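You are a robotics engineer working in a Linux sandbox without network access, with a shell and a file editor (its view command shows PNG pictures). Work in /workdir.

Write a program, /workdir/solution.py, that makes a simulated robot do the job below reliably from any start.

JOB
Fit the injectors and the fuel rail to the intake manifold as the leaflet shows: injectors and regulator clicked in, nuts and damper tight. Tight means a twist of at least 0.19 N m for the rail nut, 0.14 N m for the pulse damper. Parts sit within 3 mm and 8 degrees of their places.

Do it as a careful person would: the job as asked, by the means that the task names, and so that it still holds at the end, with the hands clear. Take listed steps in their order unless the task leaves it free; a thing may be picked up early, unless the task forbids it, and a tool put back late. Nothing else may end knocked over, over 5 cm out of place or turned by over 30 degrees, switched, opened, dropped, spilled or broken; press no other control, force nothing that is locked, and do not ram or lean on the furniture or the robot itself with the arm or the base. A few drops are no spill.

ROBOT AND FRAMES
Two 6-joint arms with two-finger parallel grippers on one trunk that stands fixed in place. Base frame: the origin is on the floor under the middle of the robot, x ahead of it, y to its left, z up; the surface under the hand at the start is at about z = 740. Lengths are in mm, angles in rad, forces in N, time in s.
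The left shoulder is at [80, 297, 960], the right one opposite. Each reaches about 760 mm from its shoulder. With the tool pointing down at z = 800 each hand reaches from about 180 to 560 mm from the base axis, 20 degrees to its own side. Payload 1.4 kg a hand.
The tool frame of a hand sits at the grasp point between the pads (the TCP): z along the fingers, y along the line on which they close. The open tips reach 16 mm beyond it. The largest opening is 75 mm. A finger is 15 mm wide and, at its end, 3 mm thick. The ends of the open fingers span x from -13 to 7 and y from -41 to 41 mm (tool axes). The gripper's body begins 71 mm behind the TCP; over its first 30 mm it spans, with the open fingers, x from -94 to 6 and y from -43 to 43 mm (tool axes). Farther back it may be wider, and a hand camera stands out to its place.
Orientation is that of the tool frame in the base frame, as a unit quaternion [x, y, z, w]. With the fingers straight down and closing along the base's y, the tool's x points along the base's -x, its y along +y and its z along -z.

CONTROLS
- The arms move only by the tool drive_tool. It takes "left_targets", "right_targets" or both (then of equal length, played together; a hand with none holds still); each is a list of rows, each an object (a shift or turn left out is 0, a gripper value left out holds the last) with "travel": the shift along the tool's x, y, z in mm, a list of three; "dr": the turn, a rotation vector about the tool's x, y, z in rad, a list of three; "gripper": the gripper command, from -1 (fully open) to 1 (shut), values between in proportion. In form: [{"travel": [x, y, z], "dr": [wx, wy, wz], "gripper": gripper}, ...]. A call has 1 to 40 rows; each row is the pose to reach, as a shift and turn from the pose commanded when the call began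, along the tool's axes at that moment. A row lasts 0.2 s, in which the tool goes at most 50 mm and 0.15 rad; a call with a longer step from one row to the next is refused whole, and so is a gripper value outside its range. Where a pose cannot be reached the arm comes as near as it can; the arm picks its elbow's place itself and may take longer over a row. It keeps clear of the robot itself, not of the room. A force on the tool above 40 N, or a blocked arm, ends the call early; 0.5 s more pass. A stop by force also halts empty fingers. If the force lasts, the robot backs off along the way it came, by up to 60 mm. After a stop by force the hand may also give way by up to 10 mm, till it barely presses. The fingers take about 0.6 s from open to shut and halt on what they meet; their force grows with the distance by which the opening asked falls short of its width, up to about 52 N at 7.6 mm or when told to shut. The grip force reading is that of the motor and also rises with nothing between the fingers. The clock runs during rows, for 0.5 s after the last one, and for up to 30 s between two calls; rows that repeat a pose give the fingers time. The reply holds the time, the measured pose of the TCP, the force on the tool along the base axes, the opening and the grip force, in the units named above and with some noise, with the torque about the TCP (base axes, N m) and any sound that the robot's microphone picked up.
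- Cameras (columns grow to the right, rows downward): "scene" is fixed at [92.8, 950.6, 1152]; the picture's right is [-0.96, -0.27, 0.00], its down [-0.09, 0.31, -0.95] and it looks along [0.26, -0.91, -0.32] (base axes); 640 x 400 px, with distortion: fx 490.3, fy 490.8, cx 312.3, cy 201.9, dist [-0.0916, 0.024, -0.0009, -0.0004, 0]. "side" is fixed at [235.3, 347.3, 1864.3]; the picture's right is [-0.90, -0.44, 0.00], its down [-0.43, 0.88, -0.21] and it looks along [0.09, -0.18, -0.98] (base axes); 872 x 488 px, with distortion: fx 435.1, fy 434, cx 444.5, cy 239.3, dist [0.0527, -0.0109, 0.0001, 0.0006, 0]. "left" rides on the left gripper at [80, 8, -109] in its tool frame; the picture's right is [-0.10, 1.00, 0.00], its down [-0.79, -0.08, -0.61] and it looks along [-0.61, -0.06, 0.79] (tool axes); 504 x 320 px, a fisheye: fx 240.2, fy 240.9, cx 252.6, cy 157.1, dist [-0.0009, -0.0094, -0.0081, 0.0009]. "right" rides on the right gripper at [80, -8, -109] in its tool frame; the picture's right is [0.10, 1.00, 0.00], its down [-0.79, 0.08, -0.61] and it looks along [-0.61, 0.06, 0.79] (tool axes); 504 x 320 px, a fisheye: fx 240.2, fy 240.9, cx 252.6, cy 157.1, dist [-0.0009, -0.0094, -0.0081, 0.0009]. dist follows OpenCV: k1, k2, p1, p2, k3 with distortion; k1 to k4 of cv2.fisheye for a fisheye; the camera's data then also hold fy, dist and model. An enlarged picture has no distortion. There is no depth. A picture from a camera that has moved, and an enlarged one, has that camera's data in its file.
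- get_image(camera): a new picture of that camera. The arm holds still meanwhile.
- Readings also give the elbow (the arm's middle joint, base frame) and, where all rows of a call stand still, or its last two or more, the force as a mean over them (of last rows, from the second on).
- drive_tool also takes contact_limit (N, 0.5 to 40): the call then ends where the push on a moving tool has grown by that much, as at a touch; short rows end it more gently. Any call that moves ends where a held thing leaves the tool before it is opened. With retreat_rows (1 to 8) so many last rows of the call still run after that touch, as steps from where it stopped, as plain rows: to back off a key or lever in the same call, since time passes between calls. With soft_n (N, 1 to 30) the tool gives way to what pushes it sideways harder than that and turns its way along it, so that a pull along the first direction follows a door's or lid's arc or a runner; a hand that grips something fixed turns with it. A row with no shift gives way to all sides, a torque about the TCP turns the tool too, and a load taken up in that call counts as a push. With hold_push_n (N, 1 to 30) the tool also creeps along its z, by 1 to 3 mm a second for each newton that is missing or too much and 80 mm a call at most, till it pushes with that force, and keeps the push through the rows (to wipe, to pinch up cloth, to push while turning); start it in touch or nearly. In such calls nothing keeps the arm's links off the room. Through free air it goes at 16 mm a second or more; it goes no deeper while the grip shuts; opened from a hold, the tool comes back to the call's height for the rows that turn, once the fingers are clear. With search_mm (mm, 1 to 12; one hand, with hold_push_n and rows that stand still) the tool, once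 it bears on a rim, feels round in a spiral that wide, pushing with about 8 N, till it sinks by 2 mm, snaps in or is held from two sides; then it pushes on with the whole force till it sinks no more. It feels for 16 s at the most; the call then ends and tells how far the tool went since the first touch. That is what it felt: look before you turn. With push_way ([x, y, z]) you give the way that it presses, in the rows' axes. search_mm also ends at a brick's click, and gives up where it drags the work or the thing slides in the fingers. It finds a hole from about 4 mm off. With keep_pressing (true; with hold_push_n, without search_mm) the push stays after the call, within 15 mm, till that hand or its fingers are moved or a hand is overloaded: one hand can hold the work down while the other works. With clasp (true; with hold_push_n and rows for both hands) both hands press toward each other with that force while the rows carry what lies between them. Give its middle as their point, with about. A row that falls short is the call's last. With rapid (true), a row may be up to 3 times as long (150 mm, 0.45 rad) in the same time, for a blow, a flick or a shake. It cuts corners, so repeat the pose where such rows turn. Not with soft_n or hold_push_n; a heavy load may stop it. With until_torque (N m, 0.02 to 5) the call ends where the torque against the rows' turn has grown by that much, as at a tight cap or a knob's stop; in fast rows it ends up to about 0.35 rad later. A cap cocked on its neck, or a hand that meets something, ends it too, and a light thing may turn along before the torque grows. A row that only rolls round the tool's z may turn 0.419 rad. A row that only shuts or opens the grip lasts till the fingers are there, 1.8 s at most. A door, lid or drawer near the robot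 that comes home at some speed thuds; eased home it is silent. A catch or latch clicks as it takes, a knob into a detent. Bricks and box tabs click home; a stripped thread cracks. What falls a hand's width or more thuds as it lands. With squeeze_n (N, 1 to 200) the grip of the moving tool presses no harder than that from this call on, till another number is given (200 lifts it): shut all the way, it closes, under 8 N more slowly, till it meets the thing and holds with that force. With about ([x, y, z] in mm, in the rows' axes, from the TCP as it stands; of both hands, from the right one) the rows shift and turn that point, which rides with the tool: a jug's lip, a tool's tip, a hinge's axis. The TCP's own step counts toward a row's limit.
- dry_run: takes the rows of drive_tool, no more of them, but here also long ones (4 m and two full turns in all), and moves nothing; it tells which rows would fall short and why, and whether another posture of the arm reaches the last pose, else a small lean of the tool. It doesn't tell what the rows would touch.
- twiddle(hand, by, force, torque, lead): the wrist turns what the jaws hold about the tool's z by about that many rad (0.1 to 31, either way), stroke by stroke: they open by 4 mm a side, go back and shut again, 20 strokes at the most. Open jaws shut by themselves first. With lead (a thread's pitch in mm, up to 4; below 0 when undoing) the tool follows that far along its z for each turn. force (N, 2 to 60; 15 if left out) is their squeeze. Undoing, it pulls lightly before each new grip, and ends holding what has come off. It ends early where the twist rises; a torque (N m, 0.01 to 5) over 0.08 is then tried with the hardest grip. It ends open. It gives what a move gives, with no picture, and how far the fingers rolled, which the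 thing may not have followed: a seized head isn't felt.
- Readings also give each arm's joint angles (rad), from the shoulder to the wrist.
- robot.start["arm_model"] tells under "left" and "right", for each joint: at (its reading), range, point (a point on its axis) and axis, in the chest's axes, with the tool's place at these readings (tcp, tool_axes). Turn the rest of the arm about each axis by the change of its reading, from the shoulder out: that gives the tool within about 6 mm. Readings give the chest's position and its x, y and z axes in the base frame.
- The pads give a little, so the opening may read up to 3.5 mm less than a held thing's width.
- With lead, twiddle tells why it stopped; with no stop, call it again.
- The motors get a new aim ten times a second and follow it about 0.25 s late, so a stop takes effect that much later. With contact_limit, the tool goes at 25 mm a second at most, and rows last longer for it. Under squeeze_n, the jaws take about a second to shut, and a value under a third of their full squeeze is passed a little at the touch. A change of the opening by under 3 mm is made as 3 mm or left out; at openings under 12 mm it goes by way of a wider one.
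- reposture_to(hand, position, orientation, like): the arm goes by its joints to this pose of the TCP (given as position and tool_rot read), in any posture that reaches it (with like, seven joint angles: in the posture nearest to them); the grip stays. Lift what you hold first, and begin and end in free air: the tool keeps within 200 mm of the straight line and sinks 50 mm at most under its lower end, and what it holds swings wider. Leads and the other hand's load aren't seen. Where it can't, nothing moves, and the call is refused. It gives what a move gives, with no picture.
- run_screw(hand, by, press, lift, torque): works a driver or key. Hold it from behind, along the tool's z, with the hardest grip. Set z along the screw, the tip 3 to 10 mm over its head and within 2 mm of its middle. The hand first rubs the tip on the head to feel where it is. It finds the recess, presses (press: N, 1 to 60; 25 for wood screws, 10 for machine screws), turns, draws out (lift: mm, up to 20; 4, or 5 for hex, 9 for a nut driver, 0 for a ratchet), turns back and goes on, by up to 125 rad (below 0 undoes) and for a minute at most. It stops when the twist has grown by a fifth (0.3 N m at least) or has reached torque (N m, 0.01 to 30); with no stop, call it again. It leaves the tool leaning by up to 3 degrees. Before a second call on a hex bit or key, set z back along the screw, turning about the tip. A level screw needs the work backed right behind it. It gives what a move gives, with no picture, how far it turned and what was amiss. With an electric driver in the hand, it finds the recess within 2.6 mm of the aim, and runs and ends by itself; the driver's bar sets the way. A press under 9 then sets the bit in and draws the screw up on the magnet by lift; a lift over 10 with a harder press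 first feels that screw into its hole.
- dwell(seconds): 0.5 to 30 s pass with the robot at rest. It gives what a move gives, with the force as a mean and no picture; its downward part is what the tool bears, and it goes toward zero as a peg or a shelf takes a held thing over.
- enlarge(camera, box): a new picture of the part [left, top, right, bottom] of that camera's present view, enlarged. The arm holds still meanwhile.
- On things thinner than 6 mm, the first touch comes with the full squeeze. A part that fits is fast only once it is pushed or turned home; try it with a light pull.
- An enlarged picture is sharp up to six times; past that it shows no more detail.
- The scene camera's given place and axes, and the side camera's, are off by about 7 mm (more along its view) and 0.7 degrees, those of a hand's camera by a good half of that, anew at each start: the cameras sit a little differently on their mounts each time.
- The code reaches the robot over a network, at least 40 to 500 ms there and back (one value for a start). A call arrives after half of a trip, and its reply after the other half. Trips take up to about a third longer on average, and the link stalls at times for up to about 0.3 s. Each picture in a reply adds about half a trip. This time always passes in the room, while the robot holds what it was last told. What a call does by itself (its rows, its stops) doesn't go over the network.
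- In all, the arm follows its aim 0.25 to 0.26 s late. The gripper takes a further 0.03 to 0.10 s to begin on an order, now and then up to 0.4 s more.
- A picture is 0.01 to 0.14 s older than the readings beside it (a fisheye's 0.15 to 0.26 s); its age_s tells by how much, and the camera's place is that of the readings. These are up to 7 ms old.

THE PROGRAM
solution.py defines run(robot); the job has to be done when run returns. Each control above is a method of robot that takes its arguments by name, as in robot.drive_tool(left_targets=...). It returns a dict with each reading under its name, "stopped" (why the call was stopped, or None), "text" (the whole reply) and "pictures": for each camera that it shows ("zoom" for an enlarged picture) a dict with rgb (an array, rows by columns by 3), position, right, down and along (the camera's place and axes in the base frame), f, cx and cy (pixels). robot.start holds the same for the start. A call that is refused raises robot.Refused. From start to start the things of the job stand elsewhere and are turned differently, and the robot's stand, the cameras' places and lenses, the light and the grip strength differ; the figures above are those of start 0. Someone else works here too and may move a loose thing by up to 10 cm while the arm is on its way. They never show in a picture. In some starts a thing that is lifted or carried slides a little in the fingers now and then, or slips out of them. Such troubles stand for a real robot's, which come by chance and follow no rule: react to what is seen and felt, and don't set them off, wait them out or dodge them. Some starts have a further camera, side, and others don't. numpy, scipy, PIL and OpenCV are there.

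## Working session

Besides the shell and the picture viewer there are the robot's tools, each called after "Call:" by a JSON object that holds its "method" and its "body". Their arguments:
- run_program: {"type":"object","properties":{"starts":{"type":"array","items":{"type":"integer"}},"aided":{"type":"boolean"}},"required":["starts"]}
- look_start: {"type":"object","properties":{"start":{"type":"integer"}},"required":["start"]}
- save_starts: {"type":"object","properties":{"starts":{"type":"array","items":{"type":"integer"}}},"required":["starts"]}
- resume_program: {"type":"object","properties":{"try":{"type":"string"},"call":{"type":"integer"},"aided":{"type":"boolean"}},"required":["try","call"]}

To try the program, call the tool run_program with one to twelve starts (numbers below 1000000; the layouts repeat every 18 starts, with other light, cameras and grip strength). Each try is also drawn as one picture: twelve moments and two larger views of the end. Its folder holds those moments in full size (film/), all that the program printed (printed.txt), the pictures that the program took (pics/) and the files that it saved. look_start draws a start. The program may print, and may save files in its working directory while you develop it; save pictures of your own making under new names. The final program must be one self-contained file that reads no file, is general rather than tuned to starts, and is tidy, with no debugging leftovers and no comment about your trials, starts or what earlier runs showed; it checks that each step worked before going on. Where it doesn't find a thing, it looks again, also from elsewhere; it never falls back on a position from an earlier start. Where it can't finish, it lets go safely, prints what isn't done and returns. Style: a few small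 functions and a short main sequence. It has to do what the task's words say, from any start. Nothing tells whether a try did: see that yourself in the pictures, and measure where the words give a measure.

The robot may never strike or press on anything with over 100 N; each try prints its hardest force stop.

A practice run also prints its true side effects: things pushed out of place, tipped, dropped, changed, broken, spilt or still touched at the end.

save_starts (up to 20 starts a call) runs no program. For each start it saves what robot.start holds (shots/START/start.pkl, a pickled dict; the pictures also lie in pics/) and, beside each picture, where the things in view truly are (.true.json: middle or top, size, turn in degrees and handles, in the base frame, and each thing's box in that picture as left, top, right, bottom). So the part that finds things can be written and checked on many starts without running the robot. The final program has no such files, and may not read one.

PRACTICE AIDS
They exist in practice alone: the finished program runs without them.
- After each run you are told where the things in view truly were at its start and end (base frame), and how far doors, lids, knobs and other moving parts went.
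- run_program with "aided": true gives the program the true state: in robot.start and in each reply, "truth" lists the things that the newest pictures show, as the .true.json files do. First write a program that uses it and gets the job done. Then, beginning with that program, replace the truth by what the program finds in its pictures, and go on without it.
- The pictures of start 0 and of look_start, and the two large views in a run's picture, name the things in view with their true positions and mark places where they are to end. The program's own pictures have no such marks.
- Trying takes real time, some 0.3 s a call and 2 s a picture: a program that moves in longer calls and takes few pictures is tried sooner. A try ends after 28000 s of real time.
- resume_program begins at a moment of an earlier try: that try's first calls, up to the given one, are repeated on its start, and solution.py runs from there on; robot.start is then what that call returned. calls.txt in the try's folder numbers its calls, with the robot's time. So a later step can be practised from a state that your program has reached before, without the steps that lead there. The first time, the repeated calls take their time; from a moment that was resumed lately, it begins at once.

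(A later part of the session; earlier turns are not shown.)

```bash
cd /workdir; cat src/c_view.py src/d_arm.py
```

```text
# ---------------------------------------------------------------- pictures

# An edge of a strongly coloured part shows that colour on one side: these weigh red, green and blue for it.
PAINTS = {"orange": [0.85, -0.3, -0.55], "green": [-0.85, 1.4, -0.55], "red": [1.0, -0.9, -0.1]}


class View:
    """A picture with its lens and the camera's pose (x right, y down, z along the view)."""

    def __init__(self, picture):
        self.rgb = np.ascontiguousarray(picture["rgb"])
        self.model = picture.get("model", "pinhole")
        self.dist = np.asarray(picture.get("dist", np.zeros(5)), float)
        self.focal = np.array([picture["f"], picture.get("fy", picture["f"])], float)
        self.centre = np.array([picture["cx"], picture["cy"]], float)
        self.size = np.array(self.rgb.shape[1::-1])
        self.given = frame(picture["position"], picture["along"], np.asarray(picture["right"], float))
        self.at = self.given
        self.smooth = cv2.GaussianBlur(np.log(self.rgb.astype(np.float32) + 12), (0, 0), 0.8)

    def pixels(self, local):
        """Where points given in the camera's frame show."""
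        k, flat, z = self.dist, local[..., :2], local[..., 2:]
        r = np.maximum(norm(flat, axis=-1, keepdims=True), 1e-9)
        if self.model == "fisheye":
            a = np.minimum(np.arctan2(r, z), 1.45)
            return flat / r * a * np.polyval([k[3], k[2], k[1], k[0], 1], a * a) * self.focal + self.centre
        flat = flat / np.maximum(z, 0.2 * r)
        r2 = np.minimum((flat ** 2).sum(-1, keepdims=True), 2.0)
        skew = 2 * flat * (flat @ k[[3, 2]])[..., None] + r2 * k[[3, 2]]
        return (flat * (1 + k[0] * r2 + k[1] * r2 ** 2) + skew) * self.focal + self.centre

    def project(self, points):
        return self.pixels(apply(inverse(self.at), points))

    def rays(self, pixels):
        flat = (np.asarray(pixels, float).reshape(-1, 1, 2) - self.centre) / self.focal
        if self.model == "fisheye":
            flat = cv2.fisheye.undistortPoints(flat, np.eye(3), self.dist)
        else:
            flat = cv2.undistortPoints(flat, np.eye(3), self.dist)
        return unit(np.c_[flat[:, 0], np.ones(len(flat))]) @ self.at[:3, :3].T

    def on_level(self, pixels, z):
        rays = self.rays(pixels)
        return self.at[:3, 3] + rays * ((z - self.at[2, 3]) / np.minimum(rays[:, 2:], -1e-3))

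    def inside(self, pixels, margin=0):
        ok = ((pixels >= margin) & (pixels <= self.size - 1 - margin)).all(-1)
        if self.model == "fisheye":
            ok &= norm(pixels - self.centre, axis=-1) < 0.485 * self.size[0] - margin
        return ok


def sample(image, pixels):
    p = pixels.astype(np.float32)
    return cv2.remap(image, p[..., 0], p[..., 1], cv2.INTER_LINEAR, borderMode=cv2.BORDER_REPLICATE)


class Outline:
    """The edges of a shape that a view shows, as points. The shape's pose is given in the camera's frame."""

    def __init__(self, view, shape, local, screens=(), step=None):
        self.view, self.shape, self.eye = view, shape, inverse(local)[:3, 3]
        parts = [solid.outline(self.eye, step or np.clip(shape.reach / 40, 0.7, 2.5)) for solid in shape]
        points, tangents = (np.vstack([part[i] for part in parts]) for i in (0, 1))
        index = np.flatnonzero(view.inside(view.pixels(apply(local, points)), 3))
        for screen, at in [(shape, local), *screens]:
            if len(index):
                back = inverse(at)
                index = index[~screen.hides(apply(back @ local, points[index]), back[:3, 3])]
        self.points, self.tangents = points[index], tangents[index]
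        owners = np.repeat(range(len(shape)), [len(part[0]) for part in parts])[index]
        self.paint = np.array([PAINTS.get(solid.colour, 0 * X) for solid in shape])[owners]
        self.telling = np.array([solid not in BAR for solid in shape])[owners]
        self.scale = view.focal[0] / norm(self.points - self.eye, axis=1)
        self.place(local)

    def holds_for(self, local):
        return angle(inverse(local)[:3, 3] - self.shape.middle, self.eye - self.shape.middle) < 0.03

    def place(self, local):
        self.origin = self.view.pixels(apply(local, self.points))
        self.along = unit(self.view.pixels(apply(local, self.points + 0.1 * self.tangents)) - self.origin)
        self.normal = self.along[:, ::-1] * [1, -1]

    def moved(self, local):
        return ((self.view.pixels(apply(local, self.points)) - self.origin) * self.normal).sum(-1)

    def search(self, span):
        """For each point, the picture's edges within a span: their offsets and strengths, and how sharply to aim."""
        if not len(self.points):
            return np.zeros((0, 4)), np.zeros((0, 4)), np.zeros(0)
        span = np.clip(span * np.median(self.scale), 3, 60)
        steps = np.arange(-int(span) - 2, int(span) + 3)
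        line = self.origin[:, None] + steps[None, :, None] * self.normal[:, None]
        profile = sum(sample(self.view.smooth, line + k * self.along[:, None]) for k in (-1.5, 0, 1.5)) / 3
        slope = norm(profile[:, 2:] - profile[:, :-2], axis=-1) * self.view.inside(line[:, 1:-1], 1)
        before, here, after = slope[:, :-2], slope[:, 1:-1], slope[:, 2:]
        tinge = ndimage.maximum_filter1d(((profile - self.view.arm.grey) * self.paint[:, None]).sum(-1), 7)[:, 2:-2]
        painted = np.where(self.paint.any(1)[:, None], np.clip(tinge / 0.2 - 0.5, 0.05, 1), 1)
        peaks = np.where((here > before) & (here >= after), here * painted, 0)
        exact = steps[2:-2] + 0.5 * (before - after) / np.minimum(before - 2 * here + after, -1e-6)
        best = np.argsort(-peaks, axis=1)[:, :4]
        peaks = np.take_along_axis(peaks, best, 1)
        strength = peaks ** 2 / (peaks ** 2 + 0.15 ** 2) * np.sqrt(peaks / (peaks[:, :1] + 1e-6))
        return np.take_along_axis(exact, best, 1) * (peaks > 0), strength, np.full(len(peaks), max(span / 5.5, 0.75))


def fit(place, spread, spans, start=None):
    """Adjusts numbers, which are zero give or take their spread, till shapes lie on the pictures' edges.

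    place(numbers) lists (view, shape, its pose in the camera's frame, what may hide it). Edges are sought
    within each of the spans in turn. Returns the numbers, their covariance and the outlines, each with
    the sureness of its points.
    """
    spread, eye = np.asarray(spread, float), np.eye(len(spread))
    x, outlines = np.zeros(len(spread)) if start is None else start / spread, itertools.repeat(None)
    for span in spans:
        items = place(x * spread)
        outlines = [old if old and old.holds_for(item[2]) else Outline(*item) for old, item in zip(outlines, items)]
        for outline, item in zip(outlines, items):
            outline.place(item[2])
        offset, strength, sharp = (np.concatenate(column) for column in zip(*[o.search(span) for o in outlines]))
        varied = np.array([[item[2] for item in place((x + e) * spread)] for e in eye * 1e-3])
        slope = np.hstack([outline.moved(varied[:, i]) for i, outline in enumerate(outlines)]).T * 1e3
        play, move = 0.2 * np.concatenate([outline.scale for outline in outlines]), np.zeros(len(x))
        for width in np.geomspace(2.6, 1, 10)[:, None] * sharp:
            gap = offset - (slope @ move)[:, None]
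            share = strength * np.exp(-0.5 * (gap / width[:, None]) ** 2)
            sure = share.sum(1) / (share.sum(1) + 0.15)
            weight = 0.5 * sure / (width ** 2 + play ** 2)
            stiffness = slope.T @ (slope * weight[:, None]) + eye
            move += np.linalg.solve(stiffness, slope.T @ (weight * (share * gap).sum(1) / (share.sum(1) + 1e-9)) - x - move)
        x = x + move
    for outline, part in zip(outlines, np.split(sure, np.cumsum([len(outline.points) for outline in outlines]))):
        outline.sure = part
    return x * spread, np.linalg.inv(stiffness) * np.outer(spread, spread), outlines


# ---------------------------------------------------------------- arms

LINKS, BEND, TCP = np.array([264.0, 252.2, 73.7]), 0.2404, np.array([43.0, 0, 167.0])
LOW = np.array([-2.5, -1.536, 0.035, -1.536, -1.536, -2.059])
HIGH = np.array([2.5, 2.059, 3.054, 1.536, 1.536, 2.059])
# An arm's lasting errors (its shoulder's pose, its joints' zeros, its hand's pose), and those that change as it moves.
ERRORS = np.r_[[12] * 3, [0.02] * 3, [0.015] * 3, [0.06] * 3, [1.5] * 3, [0.007] * 3]
WANDER = np.r_[[1.3] * 3, [0.005] * 3]
STIFFNESS, FLEX = np.array([300e3, 370e3, 370e3, 11e3, 11e3, 11e3]), 0.22


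class Trouble(Exception):
    """A step has not worked out. The weight is how much of the patience for that step it takes."""

    def __init__(self, what, weight=1):
        super().__init__(what)
        self.weight = weight


class Lost(Trouble):
    """A thing has to be laid down, if it is held, and looked for anew."""

    def __init__(self, thing, why="is not where it was"):
        super().__init__(f"the {thing.kind.name} {why}")
        self.thing = thing


def chain(q):
    """The joints' places and the tool's pose, from the shoulder's axis, at the joint angles q."""
    yaw, slopes = turns(Z, q[..., 0]), np.cumsum(q[..., 1:4], -1) - [0, BEND, 0]
    steps = np.stack([np.sin(slopes), 0 * slopes, np.cos(slopes)], -1) * LINKS[:, None]
    points = (np.cumsum(steps, -2) + 20 * X) @ np.swapaxes(yaw, -1, -2)
    rot = yaw @ turns(Y, slopes[..., 2]) @ turns(X, q[..., 4]) @ turns(Z, q[..., 5])
    return points, pose(points[..., 2, :] + rot @ TCP, rot)


def joint_angles(tool):
    """The angles that bring the tool there; the arm is straight where that is too far."""
    wrist = tool[..., :3, 3] - tool[..., :3, :3] @ TCP
    yaw = np.arctan2(wrist[..., 1], wrist[..., 0])
    rot = turns(Z, -yaw) @ tool[..., :3, :3]
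    slope = wrap(np.arctan2(rot[..., 0, 2], rot[..., 2, 2]) - 2.3) + 2.3
    out = np.hypot(wrist[..., 0], wrist[..., 1]) - 20 - LINKS[2] * np.sin(slope)
    up = wrist[..., 2] - LINKS[2] * np.cos(slope)
    elbow = np.arccos(np.clip((out ** 2 + up ** 2 - LINKS[0] ** 2 - LINKS[1] ** 2) / (2 * LINKS[0] * LINKS[1]), -1, 1))
    shoulder = np.arctan2(out, up) - np.arctan2(LINKS[1] * np.sin(elbow), LINKS[0] + LINKS[1] * np.cos(elbow))
    return np.stack([yaw, shoulder, elbow + BEND, slope - shoulder - elbow - BEND,
                     np.arcsin(np.clip(-rot[..., 1, 2], -1, 1)), np.arctan2(rot[..., 1, 0], rot[..., 1, 1])], -1)


class Arm:
    """An arm with its camera. It learns how its true pose differs from the readings."""

    def __init__(self, robot, side, things):
        self.robot, self.side, self.things, self.sign = robot, side, things, 1 if side == "left" else -1
        self.shoulder = pose([60, 300 * self.sign, 960])
        self.unlearn()
        self.other, self.load, self.grey, self.mishaps = None, None, np.zeros(3), []
        self.shut, self.sounds = False, []
        self.note(robot.start)
        self.whole = View(robot.start["pictures"][side])
        self.mount = self.given_mount = inverse(self.read) @ self.whole.given

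    def unlearn(self):
        self.error, self.doubt, self.wander = np.zeros(len(ERRORS)), np.diag(ERRORS ** 2), np.zeros(6)

    def note(self, reply):
        self.reply, self.gap = reply, reply[self.side + "_finger_gap"]
        self.force, self.moment = (np.array(reply[self.side + key]) for key in ("_force", "_moment"))
        self.set_read(pose(reply[self.side + "_position"], Rotation.from_quat(reply[self.side + "_tool_rot"]).as_matrix()))
        self.sounds += [(sound, self.at[:3, 3]) for line in re.findall("heard:.*", reply["text"])
                        for sound in re.findall("snap|pop", line)]
        return reply

    def set_read(self, read):
        self.read, self.q = read, joint_angles(inverse(self.shoulder) @ read)
        self.at = self.tool(self.q)

    def base(self):
        return nudged(self.shoulder, self.error[:6])

    def tool(self, q, error=None):
        """The tool's true pose where the joints read q."""
        e = self.error if error is None else error
        return nudged(nudged(self.shoulder, e[:6]) @ chain(q + e[6:12])[1], e[12:] + self.wander)

    def angles(self, tools):
        """What the joints read where the tool truly has these poses."""
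        hand = nudged(np.eye(4), self.error[12:] + self.wander)
        return joint_angles(inverse(self.base()) @ tools @ inverse(hand)) - self.error[6:12]

    def leeway(self, q):
        """How far the joints are from their stops, and the arm from being straight, where its errors grow."""
        straight = (q[..., 2] - BEND - 0.15 - 5 * max(0, abs(self.error[9]) - 0.045)) / 2
        return np.minimum(np.minimum(np.minimum(q - LOW, HIGH - q).min(-1), straight), 1.3 - np.abs(q[..., 4]))

    def shyness(self, tools):
        """A cost for poses near those where the arm has had a mishap."""
        return sum(8 * np.exp(-(((tools - mishap) / [0.4, 0.4, 0.4, 50]) ** 2).sum((-1, -2))) for mishap in self.mishaps)

    def slope(self):
        """How the camera's pose changes with each error."""
        here = self.at @ self.mount
        return np.array([difference(here, self.tool(self.q, self.error + e) @ self.mount) / e.sum()
                         for e in np.diag(ERRORS * 1e-3)]).T

    def root(self):
        """The camera's pose is off by this matrix times standard numbers."""
        slope = self.slope()
        return 1.5 * np.linalg.cholesky(slope @ self.doubt @ slope.T + np.diag(WANDER ** 2))

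    def learn(self, camera, doubt):
        """Takes in a measured pose of the camera. What the lasting errors leave open, or is a surprise, holds only nearby."""
        before, noise, self.wander = self.error, doubt + np.diag(WANDER ** 2), np.zeros(6)
        for _ in range(3):
            self.at = self.tool(self.q)
            slope = self.slope()
            miss, expected = difference(self.at @ self.mount, camera) + slope @ (self.error - before), slope @ self.doubt @ slope.T
            surprise = max(1, miss @ np.linalg.solve(expected + noise, miss) / 20)
            gain = self.doubt @ slope.T @ np.linalg.inv(expected + noise * surprise ** 2)
            self.error = before + gain @ miss
        self.doubt = self.doubt - gain @ slope @ self.doubt + np.diag((0.005 * ERRORS) ** 2)
        for _ in range(2):
            self.wander = self.wander + difference(self.tool(self.q), camera @ inverse(self.mount))
        self.at = self.tool(self.q)

    def forget(self, q):
        """Lets the error that holds only nearby fade for a move to the angles q."""
        self.wander = self.wander * np.exp(-(norm(q - self.q) / 0.7) ** 2)
        self.at = self.tool(self.q)

    def drive(self, path, **options):
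        """Plays the joint angles of a path as rows; tells whether the call was stopped."""
        steps = difference(self.read, self.shoulder @ chain(np.asarray(path))[1])
        rows = [dict(travel=step[:3].tolist(), dr=step[3:].tolist()) for step in steps]
        try:
            return self.note(self.robot.drive_tool(**{self.side + "_targets": rows}, **options))["stopped"]
        except self.robot.Refused as refusal:
            raise Trouble(f"a move of the {self.side} arm was refused: {refusal}") from None

    def follow(self, path, pace=1.0):
        """Goes through a dense path of joint angles in free air."""
        reads = self.shoulder @ chain(path)[1]
        steps = difference(reads[:-1], reads[1:])
        rows = np.r_[0, np.cumsum(np.maximum(norm(steps[:, :3], axis=1) / 38, norm(steps[:, 3:], axis=1) / 0.115))] / pace
        marks = np.linspace(0, max(rows[-1] - 0.2, 0), int(rows[-1]) + 2)[1:]
        marks = np.r_[marks, rows[-1]] if rows[-1] > 0.4 else rows[-1:]
        path = np.transpose([np.interp(marks, rows, column) for column in path.T])
        for chunk in np.array_split(path, len(path) // 20 + 1):
            before = norm(self.force)
            if self.drive(chunk) or norm(self.force) > max(before, 24):
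                raise Trouble(f"the {self.side} arm was stopped on its way")
            if "out of reach" in self.reply["text"] and norm(self.at[:3, 3] - self.tool(chunk[-1])[:3, 3]) > 15:
                raise Trouble(f"the {self.side} arm falls short")

    def line(self, target):
        step = difference(self.at, target)
        return self.angles(np.array([nudged(self.at, step * s) for s in np.linspace(0, 1, 12)]))

    def slide(self, target, pace=1.0, within=None):
        """Goes straight to a pose, then corrects till it is within so many mm, or gives way if it touches something."""
        self.follow(self.line(target), pace)
        if within:
            self.settle(target, within)

    def settle(self, target, within):
        for _ in range(4):
            miss = difference(self.at, target)
            if norm(self.force) > 12:
                return self.follow(self.line(shifted(self.at, unit(self.force) * 2)))
            if norm(miss[:3]) < within and norm(miss[3:]) < within / 60:
                return
            self.follow(self.line(target))

    def push(self, force, seconds=1.0):
        """Creeps straight down, or up for a force under zero, by about a mm a second for each newton that is missing."""
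        rows, way = [{}] * int(np.clip(seconds * 5, 2, 40)), -np.sign(force) * self.at[2, :3]
        self.note(self.robot.drive_tool(**{self.side + "_targets": rows}, hold_push_n=abs(force), push_way=way.tolist()))

    def press(self, point, force):
        """Presses straight down at a point for a moment.

        Each soft joint is aimed as far beyond its place as it gives way under that force.
        """
        local = apply(inverse(self.at), point)
        levers = np.array([apply(self.tool(self.q + e), local)[2] - point[2] for e in np.eye(6) * 1e-4]) * 1e4
        beyond = self.angles(shifted(self.at, -Z * FLEX * force)) - self.q - force * levers / STIFFNESS
        self.drive(self.q + np.outer(np.interp(range(1, 18), [0, 8, 12, 17], [0, 1, 1, 0]), beyond))

    def clicked(self):
        """Whether the last that was heard is the snap of a part going in."""
        return bool(self.sounds) and self.sounds[-1][0] == "snap"

    def jaws(self, gap, squeeze=200):
        rows, self.shut = [dict(gripper=float(np.clip(1 - gap / 37.5, -1, 1)))], not gap
        self.note(self.robot.drive_tool(**{self.side + "_targets": rows}, squeeze_n=squeeze))

    def rest(self, seconds=0.5):
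        self.note(self.robot.dwell(seconds=seconds))

    def picture(self, point=None, size=None):
        """The camera's whole picture, or the enlarged part that is size mm wide at a point."""
        if point is None:
            view = self.whole = View(self.robot.get_image(camera=self.side)["pictures"][self.side])
        else:
            local = apply(inverse(self.at @ self.mount), point)
            half = np.clip(self.whole.focal[0] * size / 2 / norm(local), 42, 150)
            middle = np.clip(self.whole.pixels(local), half, self.whole.size - half)
            box = np.r_[middle - half, middle + half].round().astype(int).tolist()
            view = View(self.robot.enlarge(camera=self.side, box=box)["pictures"]["zoom"])
        self.set_read(view.given @ inverse(self.given_mount))
        view.at, view.arm = self.at @ self.mount, self
        view.hand = [(fingers(round(self.gap)), inverse(self.mount))]
        return view
```

```bash
cd /workdir; cat src/e_routes.py src/f_sight.py
```

```text
# ---------------------------------------------------------------- keeping clear of things

def margin(points):
    """The room that the hand needs at points in its frame: the more, the farther from the fingertips."""
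    return np.clip(0.06 * norm(points - PINCH, axis=-1) - 1, 0, 9)


@functools.lru_cache(maxsize=None)
def hand_skin():
    """Points on the shut hand, the room that each needs, and how each moves with the gap."""
    jaws = np.vstack([Shape(*fingers(0)[:2]).skin(6), Shape(*fingers(0)[2:6]).skin(15)])
    points = np.vstack([jaws, Shape(fingers(0)[6], *HAND_BODY).skin(22)])
    return points, margin(points), np.sign(points) * Y / 2 * (np.arange(len(points)) < len(jaws))[:, None]


def hand_points(gap):
    points, needs, travel = hand_skin()
    return points + travel * gap, needs


def arm_solids(arm, q, gap):
    """The arm as a list of shapes with their poses; its links include the room that the robot keeps round them."""
    joints = np.vstack([[0, 0, -90], chain(q + arm.error[6:12])[0]])
    links = Shape(*[Tube(-45, norm(b - a) + 45, 70, at=frame(a, b - a, Y + 0.1)) for a, b in zip(joints, joints[1:])])
    return [(links, arm.base()), (HAND_BODY, arm.tool(q)), (fingers(round(gap)), arm.tool(q))]


def obstacles(arm, but=None, other=True):
    """What the arm must keep clear of, as shapes with their poses."""
    out = [(thing.shape, thing.at) for thing in arm.things if thing is not but and thing.arm is not arm]
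    out += [(STAND, arm.base() @ inverse(arm.shoulder))] + [(shape, arm.things[0].at) for shape in ROOM]
    return out + (arm_solids(arm.other, arm.other.q, arm.other.gap) if other else [])


def clearance(points, needs, solids, limit=25.0, floor=TABLE):
    """For each set of points, the least room to spare; up to a limit."""
    room = np.minimum((points[..., 2] - floor - needs).min(-1), limit)
    needs = np.broadcast_to(needs, points.shape[1])
    middle = points.mean(1)
    reach = (norm(points - middle[:, None], axis=-1) + needs).max(1)
    for shape, at in solids:
        back = inverse(at)
        outside = norm(np.maximum(np.abs(apply(back, middle) - shape.middle) - shape.high + shape.middle, 0), axis=1)
        near = np.flatnonzero((outside < reach + limit) & (room > -3))
        if len(near):
            local = apply(back, points[near].reshape(-1, 3))
            spare = np.maximum(shape.low - local, local - shape.high).max(1) - np.tile(needs, len(near))
            close = spare < np.repeat(room[near], len(needs))
            spare[close] = shape.distance(local[close], limit + needs.max()) - np.tile(needs, len(near))[close]
            room[near] = np.minimum(room[near], spare.reshape(len(near), -1).min(1))
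    return room


def own_room(joints, tools):
    """How much room the camera and the fingertips leave to the arm's own shoulder and upper arm."""
    shares = np.linspace(0, 1, 8)[:, None]
    limb = np.concatenate(np.broadcast_arrays(joints[:, :1] * shares, -90 * Z * shares), 1)
    return norm(apply(tools, [[88, 0, -120], PINCH])[:, :, None] - limb[:, None], axis=-1).min((1, 2)) - 80


def room_for(arm, q, gap, solids, load=None):
    """The clearance of the arm, and of what it holds, at each of many joint angles."""
    if len(q) > 400:
        return np.concatenate([room_for(arm, part, gap, solids, load) for part in np.array_split(q, len(q) // 200)])
    joints, tools = chain(q + arm.error[6:12])
    own, tools = own_room(joints, tools), arm.base() @ tools @ nudged(np.eye(4), arm.error[12:] + arm.wander)
    hand, needs = hand_points(gap)
    if load:
        hand, needs = np.vstack([hand, apply(load.hold, load.kind.skin)]), np.r_[needs, np.zeros(len(load.kind.skin))]
    links = np.concatenate([joints[:, :1] + np.linspace(0, 1, 7)[:, None] * (joints[:, 1:2] - joints[:, :1]),
                            joints[:, 2:]], 1)
    tips = apply(inverse(tools), np.vstack([apply(at, shape.tips) for shape, at in solids] + [0 * Z]))
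    spare = Shape(*fingers(round(gap)), *HAND_BODY).distance(tips.reshape(-1, 3), 38).reshape(len(q), -1) - TIP - margin(tips)
    return np.min([own, spare.min(1), clearance(apply(tools, hand), needs, solids),
                   clearance(apply(arm.base(), links), 42.0, solids)], 0)


def reachable(q):
    return np.clip(q, LOW + 0.08 + np.eye(6)[2] * 0.36, HIGH - 0.08)


def home(arm):
    """The pose in which an arm waits: swung outward, as far as the wall beside the manifold allows."""
    swung = turn(Z * (0.4 if arm.sign > 0 else np.interp(arm.things[0].at[1, 3], [0, 100], [-0.4, -0.05])))
    return pose(arm.shoulder[:3, 3] + swung @ [228, 0, 50], swung @ DOWN @ turn(-Y * 0.1))


def detours(arm, target):
    """Lists of joint angles to pass on the way to a pose, the shortest first."""
    def raised(tool, lift):
        return reachable(arm.angles(shifted(tool, Z * lift)))

    yield []
    for lift in (25, 60, 110, 180):
        level = max(arm.at[2, 3], target[2, 3]) + lift
        ends = [raised(tool, level - tool[2, 3]) for tool in (arm.at, target)]
        yield from (ends[:1], ends[1:], ends, [raised(arm.at, lift), raised(target, lift)])
    yield [raised(arm.at, 60), arm.angles(home(arm)), raised(target, 60)]
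    chance = np.random.default_rng(0)
    for _ in range(60):
        backs = [raised(tool @ pose(-Z * chance.uniform(0, 60)), chance.uniform(0, 120)) for tool in (arm.at, target)]
        yield [backs[0], reachable((backs[0] + backs[1]) / 2 + chance.normal(0, 0.35, 6)), backs[1]]


def route(arm, target, berth=18):
    """A dense path of joint angles to a pose that gives everything about that wide a berth, if there is one."""
    solids, best = obstacles(arm), (-8, None)
    for stops in detours(arm, target):
        stops = [arm.q, *stops, arm.angles(target)]
        path = np.vstack([arm.q] + [np.linspace(a, b, int(norm(b - a) / 0.04) + 3)[1:] for a, b in zip(stops, stops[1:])])
        room = room_for(arm, path, arm.gap, solids, arm.load)
        gone = np.r_[0, np.cumsum(norm(np.diff(chain(path)[1][:, :3, 3], axis=0), axis=1))]
        wanted = np.minimum(np.minimum(room[0] + berth * gone / 120, room[-1] + berth * (gone[-1] - gone) / 120) - 2, berth)
        best = max(best, ((room - wanted).min(), path), key=lambda pair: pair[0])
        if best[0] >= 0:
            break
    return best[1]


def move(arm, target):
    arm.forget(arm.angles(target))
    path = route(arm, target)
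    if path is None and (path := route(arm, target, 6)) is None:
        raise Trouble(f"the {arm.side} arm finds no free way")
    arm.mishaps.append(target)
    arm.follow(path)
    if norm(arm.force) > 14:
        raise Trouble(f"the {arm.side} arm has met something")
    arm.mishaps.pop()


def park(arm):
    if norm(arm.at[:3, 3] - home(arm)[:3, 3]) > 30:
        move(arm, home(arm))


def unseen(arm, points, eye, but=None):
    """Which of the points are hidden from the eye."""
    return np.any([shape.hides(apply(inverse(at), points), apply(inverse(at), eye))
                   for shape, at in obstacles(arm, but)], axis=0)


def vantages(arm, point, distance, slope, tried, but):
    """Poses from which the arm's camera sees the point well, and from another side than those tried."""
    yaw, fall, away = grid(np.arange(-2.2, 2.3, 0.2), np.arange(0.35, 1.6, 0.12), distance * np.array([1, 1.3, 1.7, 2.2])).T
    rays = np.c_[np.cos(fall) * np.cos(yaw), np.cos(fall) * np.sin(yaw), -np.sin(fall)]
    rots = turns(Z, yaw) @ DOWN @ turns(Y, fall - 1.26)
    eyes = point - rays * away[:, None]
    tools = pose(eyes - rots @ arm.mount[:3, 3], rots)
    q = arm.angles(tools)
    cost = np.abs(fall - slope) + 2 * np.log(away / distance) + 0.2 * np.abs(q[:, 4:]).sum(1) + 0.1 * norm(q - arm.q, axis=1)
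    cost += arm.shyness(tools) + sum(2 * (rays @ unit(point - eye)) ** 4 for eye in tried)
    order = np.array([i for i in np.argsort(cost) if arm.leeway(q[i]) > 0.08][:300], int)
    if len(order):
        order = order[room_for(arm, q[order], arm.gap, obstacles(arm), arm.load) > 20][:60]
    hidden = [unseen(arm, point + grid([-8, 0, 8], [-8, 0, 8], [-4, 6]), eyes[i], but).mean() for i in order]
    return tools[order[np.argsort(cost[order] + 5 * np.array(hidden))]]


def go_and_see(arm, point, distance, slope, tried=(), but=None):
    """Takes the arm's camera to where it sees the point; tells whether it could."""
    for target in vantages(arm, point, distance, slope, tried, but)[:15:3]:
        if route(arm, target) is not None:
            move(arm, target)
            return True
    return False


# ---------------------------------------------------------------- finding things

@functools.lru_cache(maxsize=3)
def edge_maps(view, blur):
    """For each of eight directions, how much more of an edge across it each pixel is than its surroundings."""
    dx, dy = (cv2.Sobel(view.smooth, cv2.CV_32F, *order) / 4 for order in ((1, 0), (0, 1)))
    xx, xy, yy = ((a * b).sum(-1) for a, b in ((dx, dx), (dx, dy), (dy, dy)))
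    maps = []
    for a in np.arange(8) * np.pi / 8:
        share = (xx * np.cos(a) ** 2 + xy * np.sin(2 * a) + yy * np.sin(a) ** 2) / (xx + yy + 1e-9)
        edge = (share ** 3 * (xx + yy) / (xx + yy + 0.04)).astype(np.float32)
        maps.append(cv2.GaussianBlur(edge, (0, 0), blur) - cv2.blur(edge, (41, 41)))
    return np.array(maps)


def screens_for(view, but):
    """What may hide a thing in a view, with poses in the camera's frame."""
    back = inverse(view.at)
    others = [(thing.shape, back @ thing.at) for thing in view.arm.things if thing is not but]
    other_hand = view.arm.other
    return view.hand + others + [(shape, back @ other_hand.at) for shape in (fingers(round(other_hand.gap)), HAND_BODY)]


def edge_scores(view, maps, outline, pixels):
    """How well an outline lies on edges, for many places in the picture of its points."""
    bins = np.round(np.arctan2(outline.normal[:, 1], outline.normal[:, 0]) * 8 / np.pi).astype(int) % 8
    whole = np.clip(pixels.round().astype(int), 0, view.size - 1)
    return (maps[bins, whole[..., 1], whole[..., 0]] * view.inside(pixels)).sum(-1) / (len(bins) + 5)


def sureness(outlines, strict=False):
    """The share of the outlines' points that lie on edges; if strict, of those that tell how a thing is turned."""
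    sure = np.concatenate([outline.sure[outline.telling] if strict else outline.sure for outline in outlines])
    return sure.sum() / (len(sure) + 8)


def first_sight(view, manifold, reach):
    """The sureness, pose and doubt of a camera, when both it and the manifold's place are hardly known."""
    def fitted(camera, start=None):
        swings = [difference(camera, turned(camera, axis * 1e-3, manifold.middle)) * 70 for axis in np.eye(3)]
        root = np.transpose([*np.eye(6)[:3] * 12, *swings])
        numbers, doubt, outlines = fit(
            lambda x: [(view, manifold.shape, inverse(nudged(camera, root @ x)) @ manifold.at, view.hand)],
            np.ones(6), [22, 16, 10, 5, 3], start)
        return sureness(outlines), nudged(camera, root @ numbers), root @ doubt @ root.T

    maps, guesses = edge_maps(view, 2.2), []
    shifts = grid(np.arange(-reach, reach, 4.5), np.arange(-1.4 * reach, 1.4 * reach, 4.5), [0])
    for yaw in np.arange(-0.24, 0.25, 0.04):
        at = manifold.at @ upright([0, 0, 0], yaw)
        outline = Outline(view, manifold.shape, inverse(view.at) @ at, step=14)
        scores = edge_scores(view, maps, outline, view.project(apply(at, outline.points) + shifts[:, None]))
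        guesses += [(scores[i], shifted(at, shifts[i])) for i in np.argsort(-scores)[:60]]
    best = max((fitted(manifold.at @ inverse(at) @ view.at) for _, at in apart(guesses, 25)[:8]), key=lambda one: one[0])
    for start in np.r_[np.eye(6)[2:], -np.eye(6)[2:]] * 1.3:
        best = max(best, fitted(best[1], start), key=lambda one: one[0])
    return best


def apart(guesses, gap):
    """The best guesses (score, pose), without those that lie near a better one."""
    kept = []
    for score, at in sorted(guesses, key=lambda guess: -guess[0]):
        if all(norm(at[:3, 3] - other[:3, 3]) + 40 * norm(at[:3, :3] - other[:3, :3]) > gap for _, other in kept):
            kept.append((score, at))
    return kept


def play_of(thing, spread=None):
    """The axes, in a thing's frame, along and about which its pose is in doubt, and by how much."""
    if not thing.arm:
        return pose(thing.shape.middle), spread or [0.8, 0.8, 0.5, 0.002, 0.025, 0.004]
    tool, spine = inverse(thing.hold), thing.kind.spine[:3, 2]
    axes = frame(apply(tool, PINCH), spine, np.cross(tool[:3, 1], spine))
    return axes, [3, 1, 5, 0.01, 0.05, 0.004] if thing.kind is RAIL else [2, 1, 2, 0.02, 0.06, 0.04]


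def measure(views, thing=None, spread=None, good=0.52):
    """Fits the cameras, and a thing, to the manifold and to what is fitted to it, all at once. Tells how well.

    It starts anew from elsewhere, some times, till the fit is good.
    """
    arms, things = list(dict.fromkeys(view.arm for view in views)), views[0].arm.things
    free = [other for other in things if other is thing or other.fitted and other.kind is RAIL]
    shown = [things[0], *free] + [other for other in things if other.fitted and other.kind is INJECTOR and other not in free]
    roots, plays = [arm.root() for arm in arms], [play_of(other, spread if other is thing else None) for other in free]
    screens = {(view, other): screens_for(view, other) for view in views for other in shown}

    def poses(x):
        steps = iter(x.reshape(-1, 6))
        at = {arm: nudged(arm.at @ arm.mount, root @ next(steps)) for arm, root in zip(arms, roots)}
        for other, (axes, _) in zip(free, plays):
            base = other.seat if other.fitted else other.rest
            base = at[other.arm] @ inverse(other.arm.mount) @ other.hold if other.arm else base
            at[other] = base @ nudged(axes, next(steps)) @ inverse(axes)
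        return at

    def placed(x):
        at = poses(x)
        backs = {arm: inverse(at[arm]) for arm in arms}
        return [(view, other.shape, backs[view.arm] @ at.get(other, other.rest), screens[view, other])
                for view in views for other in shown]

    def attempt(spans, start=None):
        numbers, doubt, outlines = fit(placed, spread, spans, start)
        groups = [[o for o in outlines if o.view.arm is arm and o.shape is not (thing and thing.shape)] for arm in arms]
        own = [sureness(outlines[shown.index(thing)::len(shown)], True)] if thing else []
        return [sureness(group) for group in groups] + own, numbers, doubt

    spread, wide = np.concatenate([np.ones(6 * len(arms))] + [play for _, play in plays]), [9, 5, 2.5, 1.2]
    things_still = np.where(np.arange(len(spread)) < 6 * len(arms), 1, 0.02)
    found = [attempt([1.5, 1.2], fit(placed, spread * things_still, wide[:3])[0]), attempt(wide)]
    for count, start in enumerate([*np.random.default_rng(0).normal(0, spread, (8, len(spread))), None]):
        sure, numbers, doubt = max(found, key=lambda one: min(one[0]) + one[0][-1])
        if start is None or min(sure) > 0.52 and sure[-1] > good:
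            break
        found.append(attempt(wide[1:], numbers + start * (things_still < 1)) if count % 2 else attempt(wide, start))
    if min(sure) > 0.38:
        at = poses(numbers)
        for i, (arm, root) in enumerate(zip(arms, roots)):
            arm.learn(at[arm], root @ doubt[6 * i:6 * i + 6, 6 * i:6 * i + 6] @ root.T * (1 if sure[i] > 0.5 else 100))
        for other in free:
            other.rest, other.hold = at[other], inverse(other.arm.at) @ at[other] if other.arm else None
        for view in views:
            view.at = at[view.arm]
    return min(sure)


def twist_of(views, thing):
    """By how much a thing is turned about its axis from its known pose, going by the part that sticks out of it."""
    stub, yaws = Shape(thing.shape[-1]), np.sinh(np.linspace(-1.86, 1.86, 131))
    scores, weights = 0, 20
    for view in (view for view in views if view.model != "fisheye"):
        local, maps = inverse(view.at) @ thing.at, edge_maps(view, 1.5)
        screens = screens_for(view, thing) + [(Shape(*thing.shape[:-1]), local)]
        outlines = [Outline(view, stub, local @ upright(0 * Z, yaw), screens, 1.5) for yaw in yaws]
        weight = np.array([len(outline.points) + 5 for outline in outlines])
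        scores += weight * [edge_scores(view, maps, outline, outline.origin) for outline in outlines]
        weights += weight
    return yaws[(scores / weights - 0.05 * np.minimum(np.abs(yaws), 1.3)).argmax()]


def pictures(arm, points, size):
    """A whole picture, and enlarged ones of those points that the camera can see."""
    arm.rest()
    whole = arm.picture()
    return [whole] + [arm.picture(point, size) for point in np.array(points)[in_sight(whole, points)]]


def fit_mount(arm):
    """Learns from the fingers' outlines how the camera sits on the hand."""
    views = []
    for gap in (22, 75):
        arm.jaws(gap)
        arm.rest()
        views.append((arm.picture(apply(arm.at, [-8, 0, 0]), 125), fingers(round(arm.gap, 1))))
    mount = arm.mount
    numbers, _, outlines = fit(lambda x: [(view, shape, inverse(nudged(mount, x)), [], 1.0) for view, shape in views],
                               [3] * 3 + [0.005] * 3, [8, 4, 1.8, 1])
    if sureness(outlines) > 0.4:
        arm.mount = nudged(mount, numbers)
```

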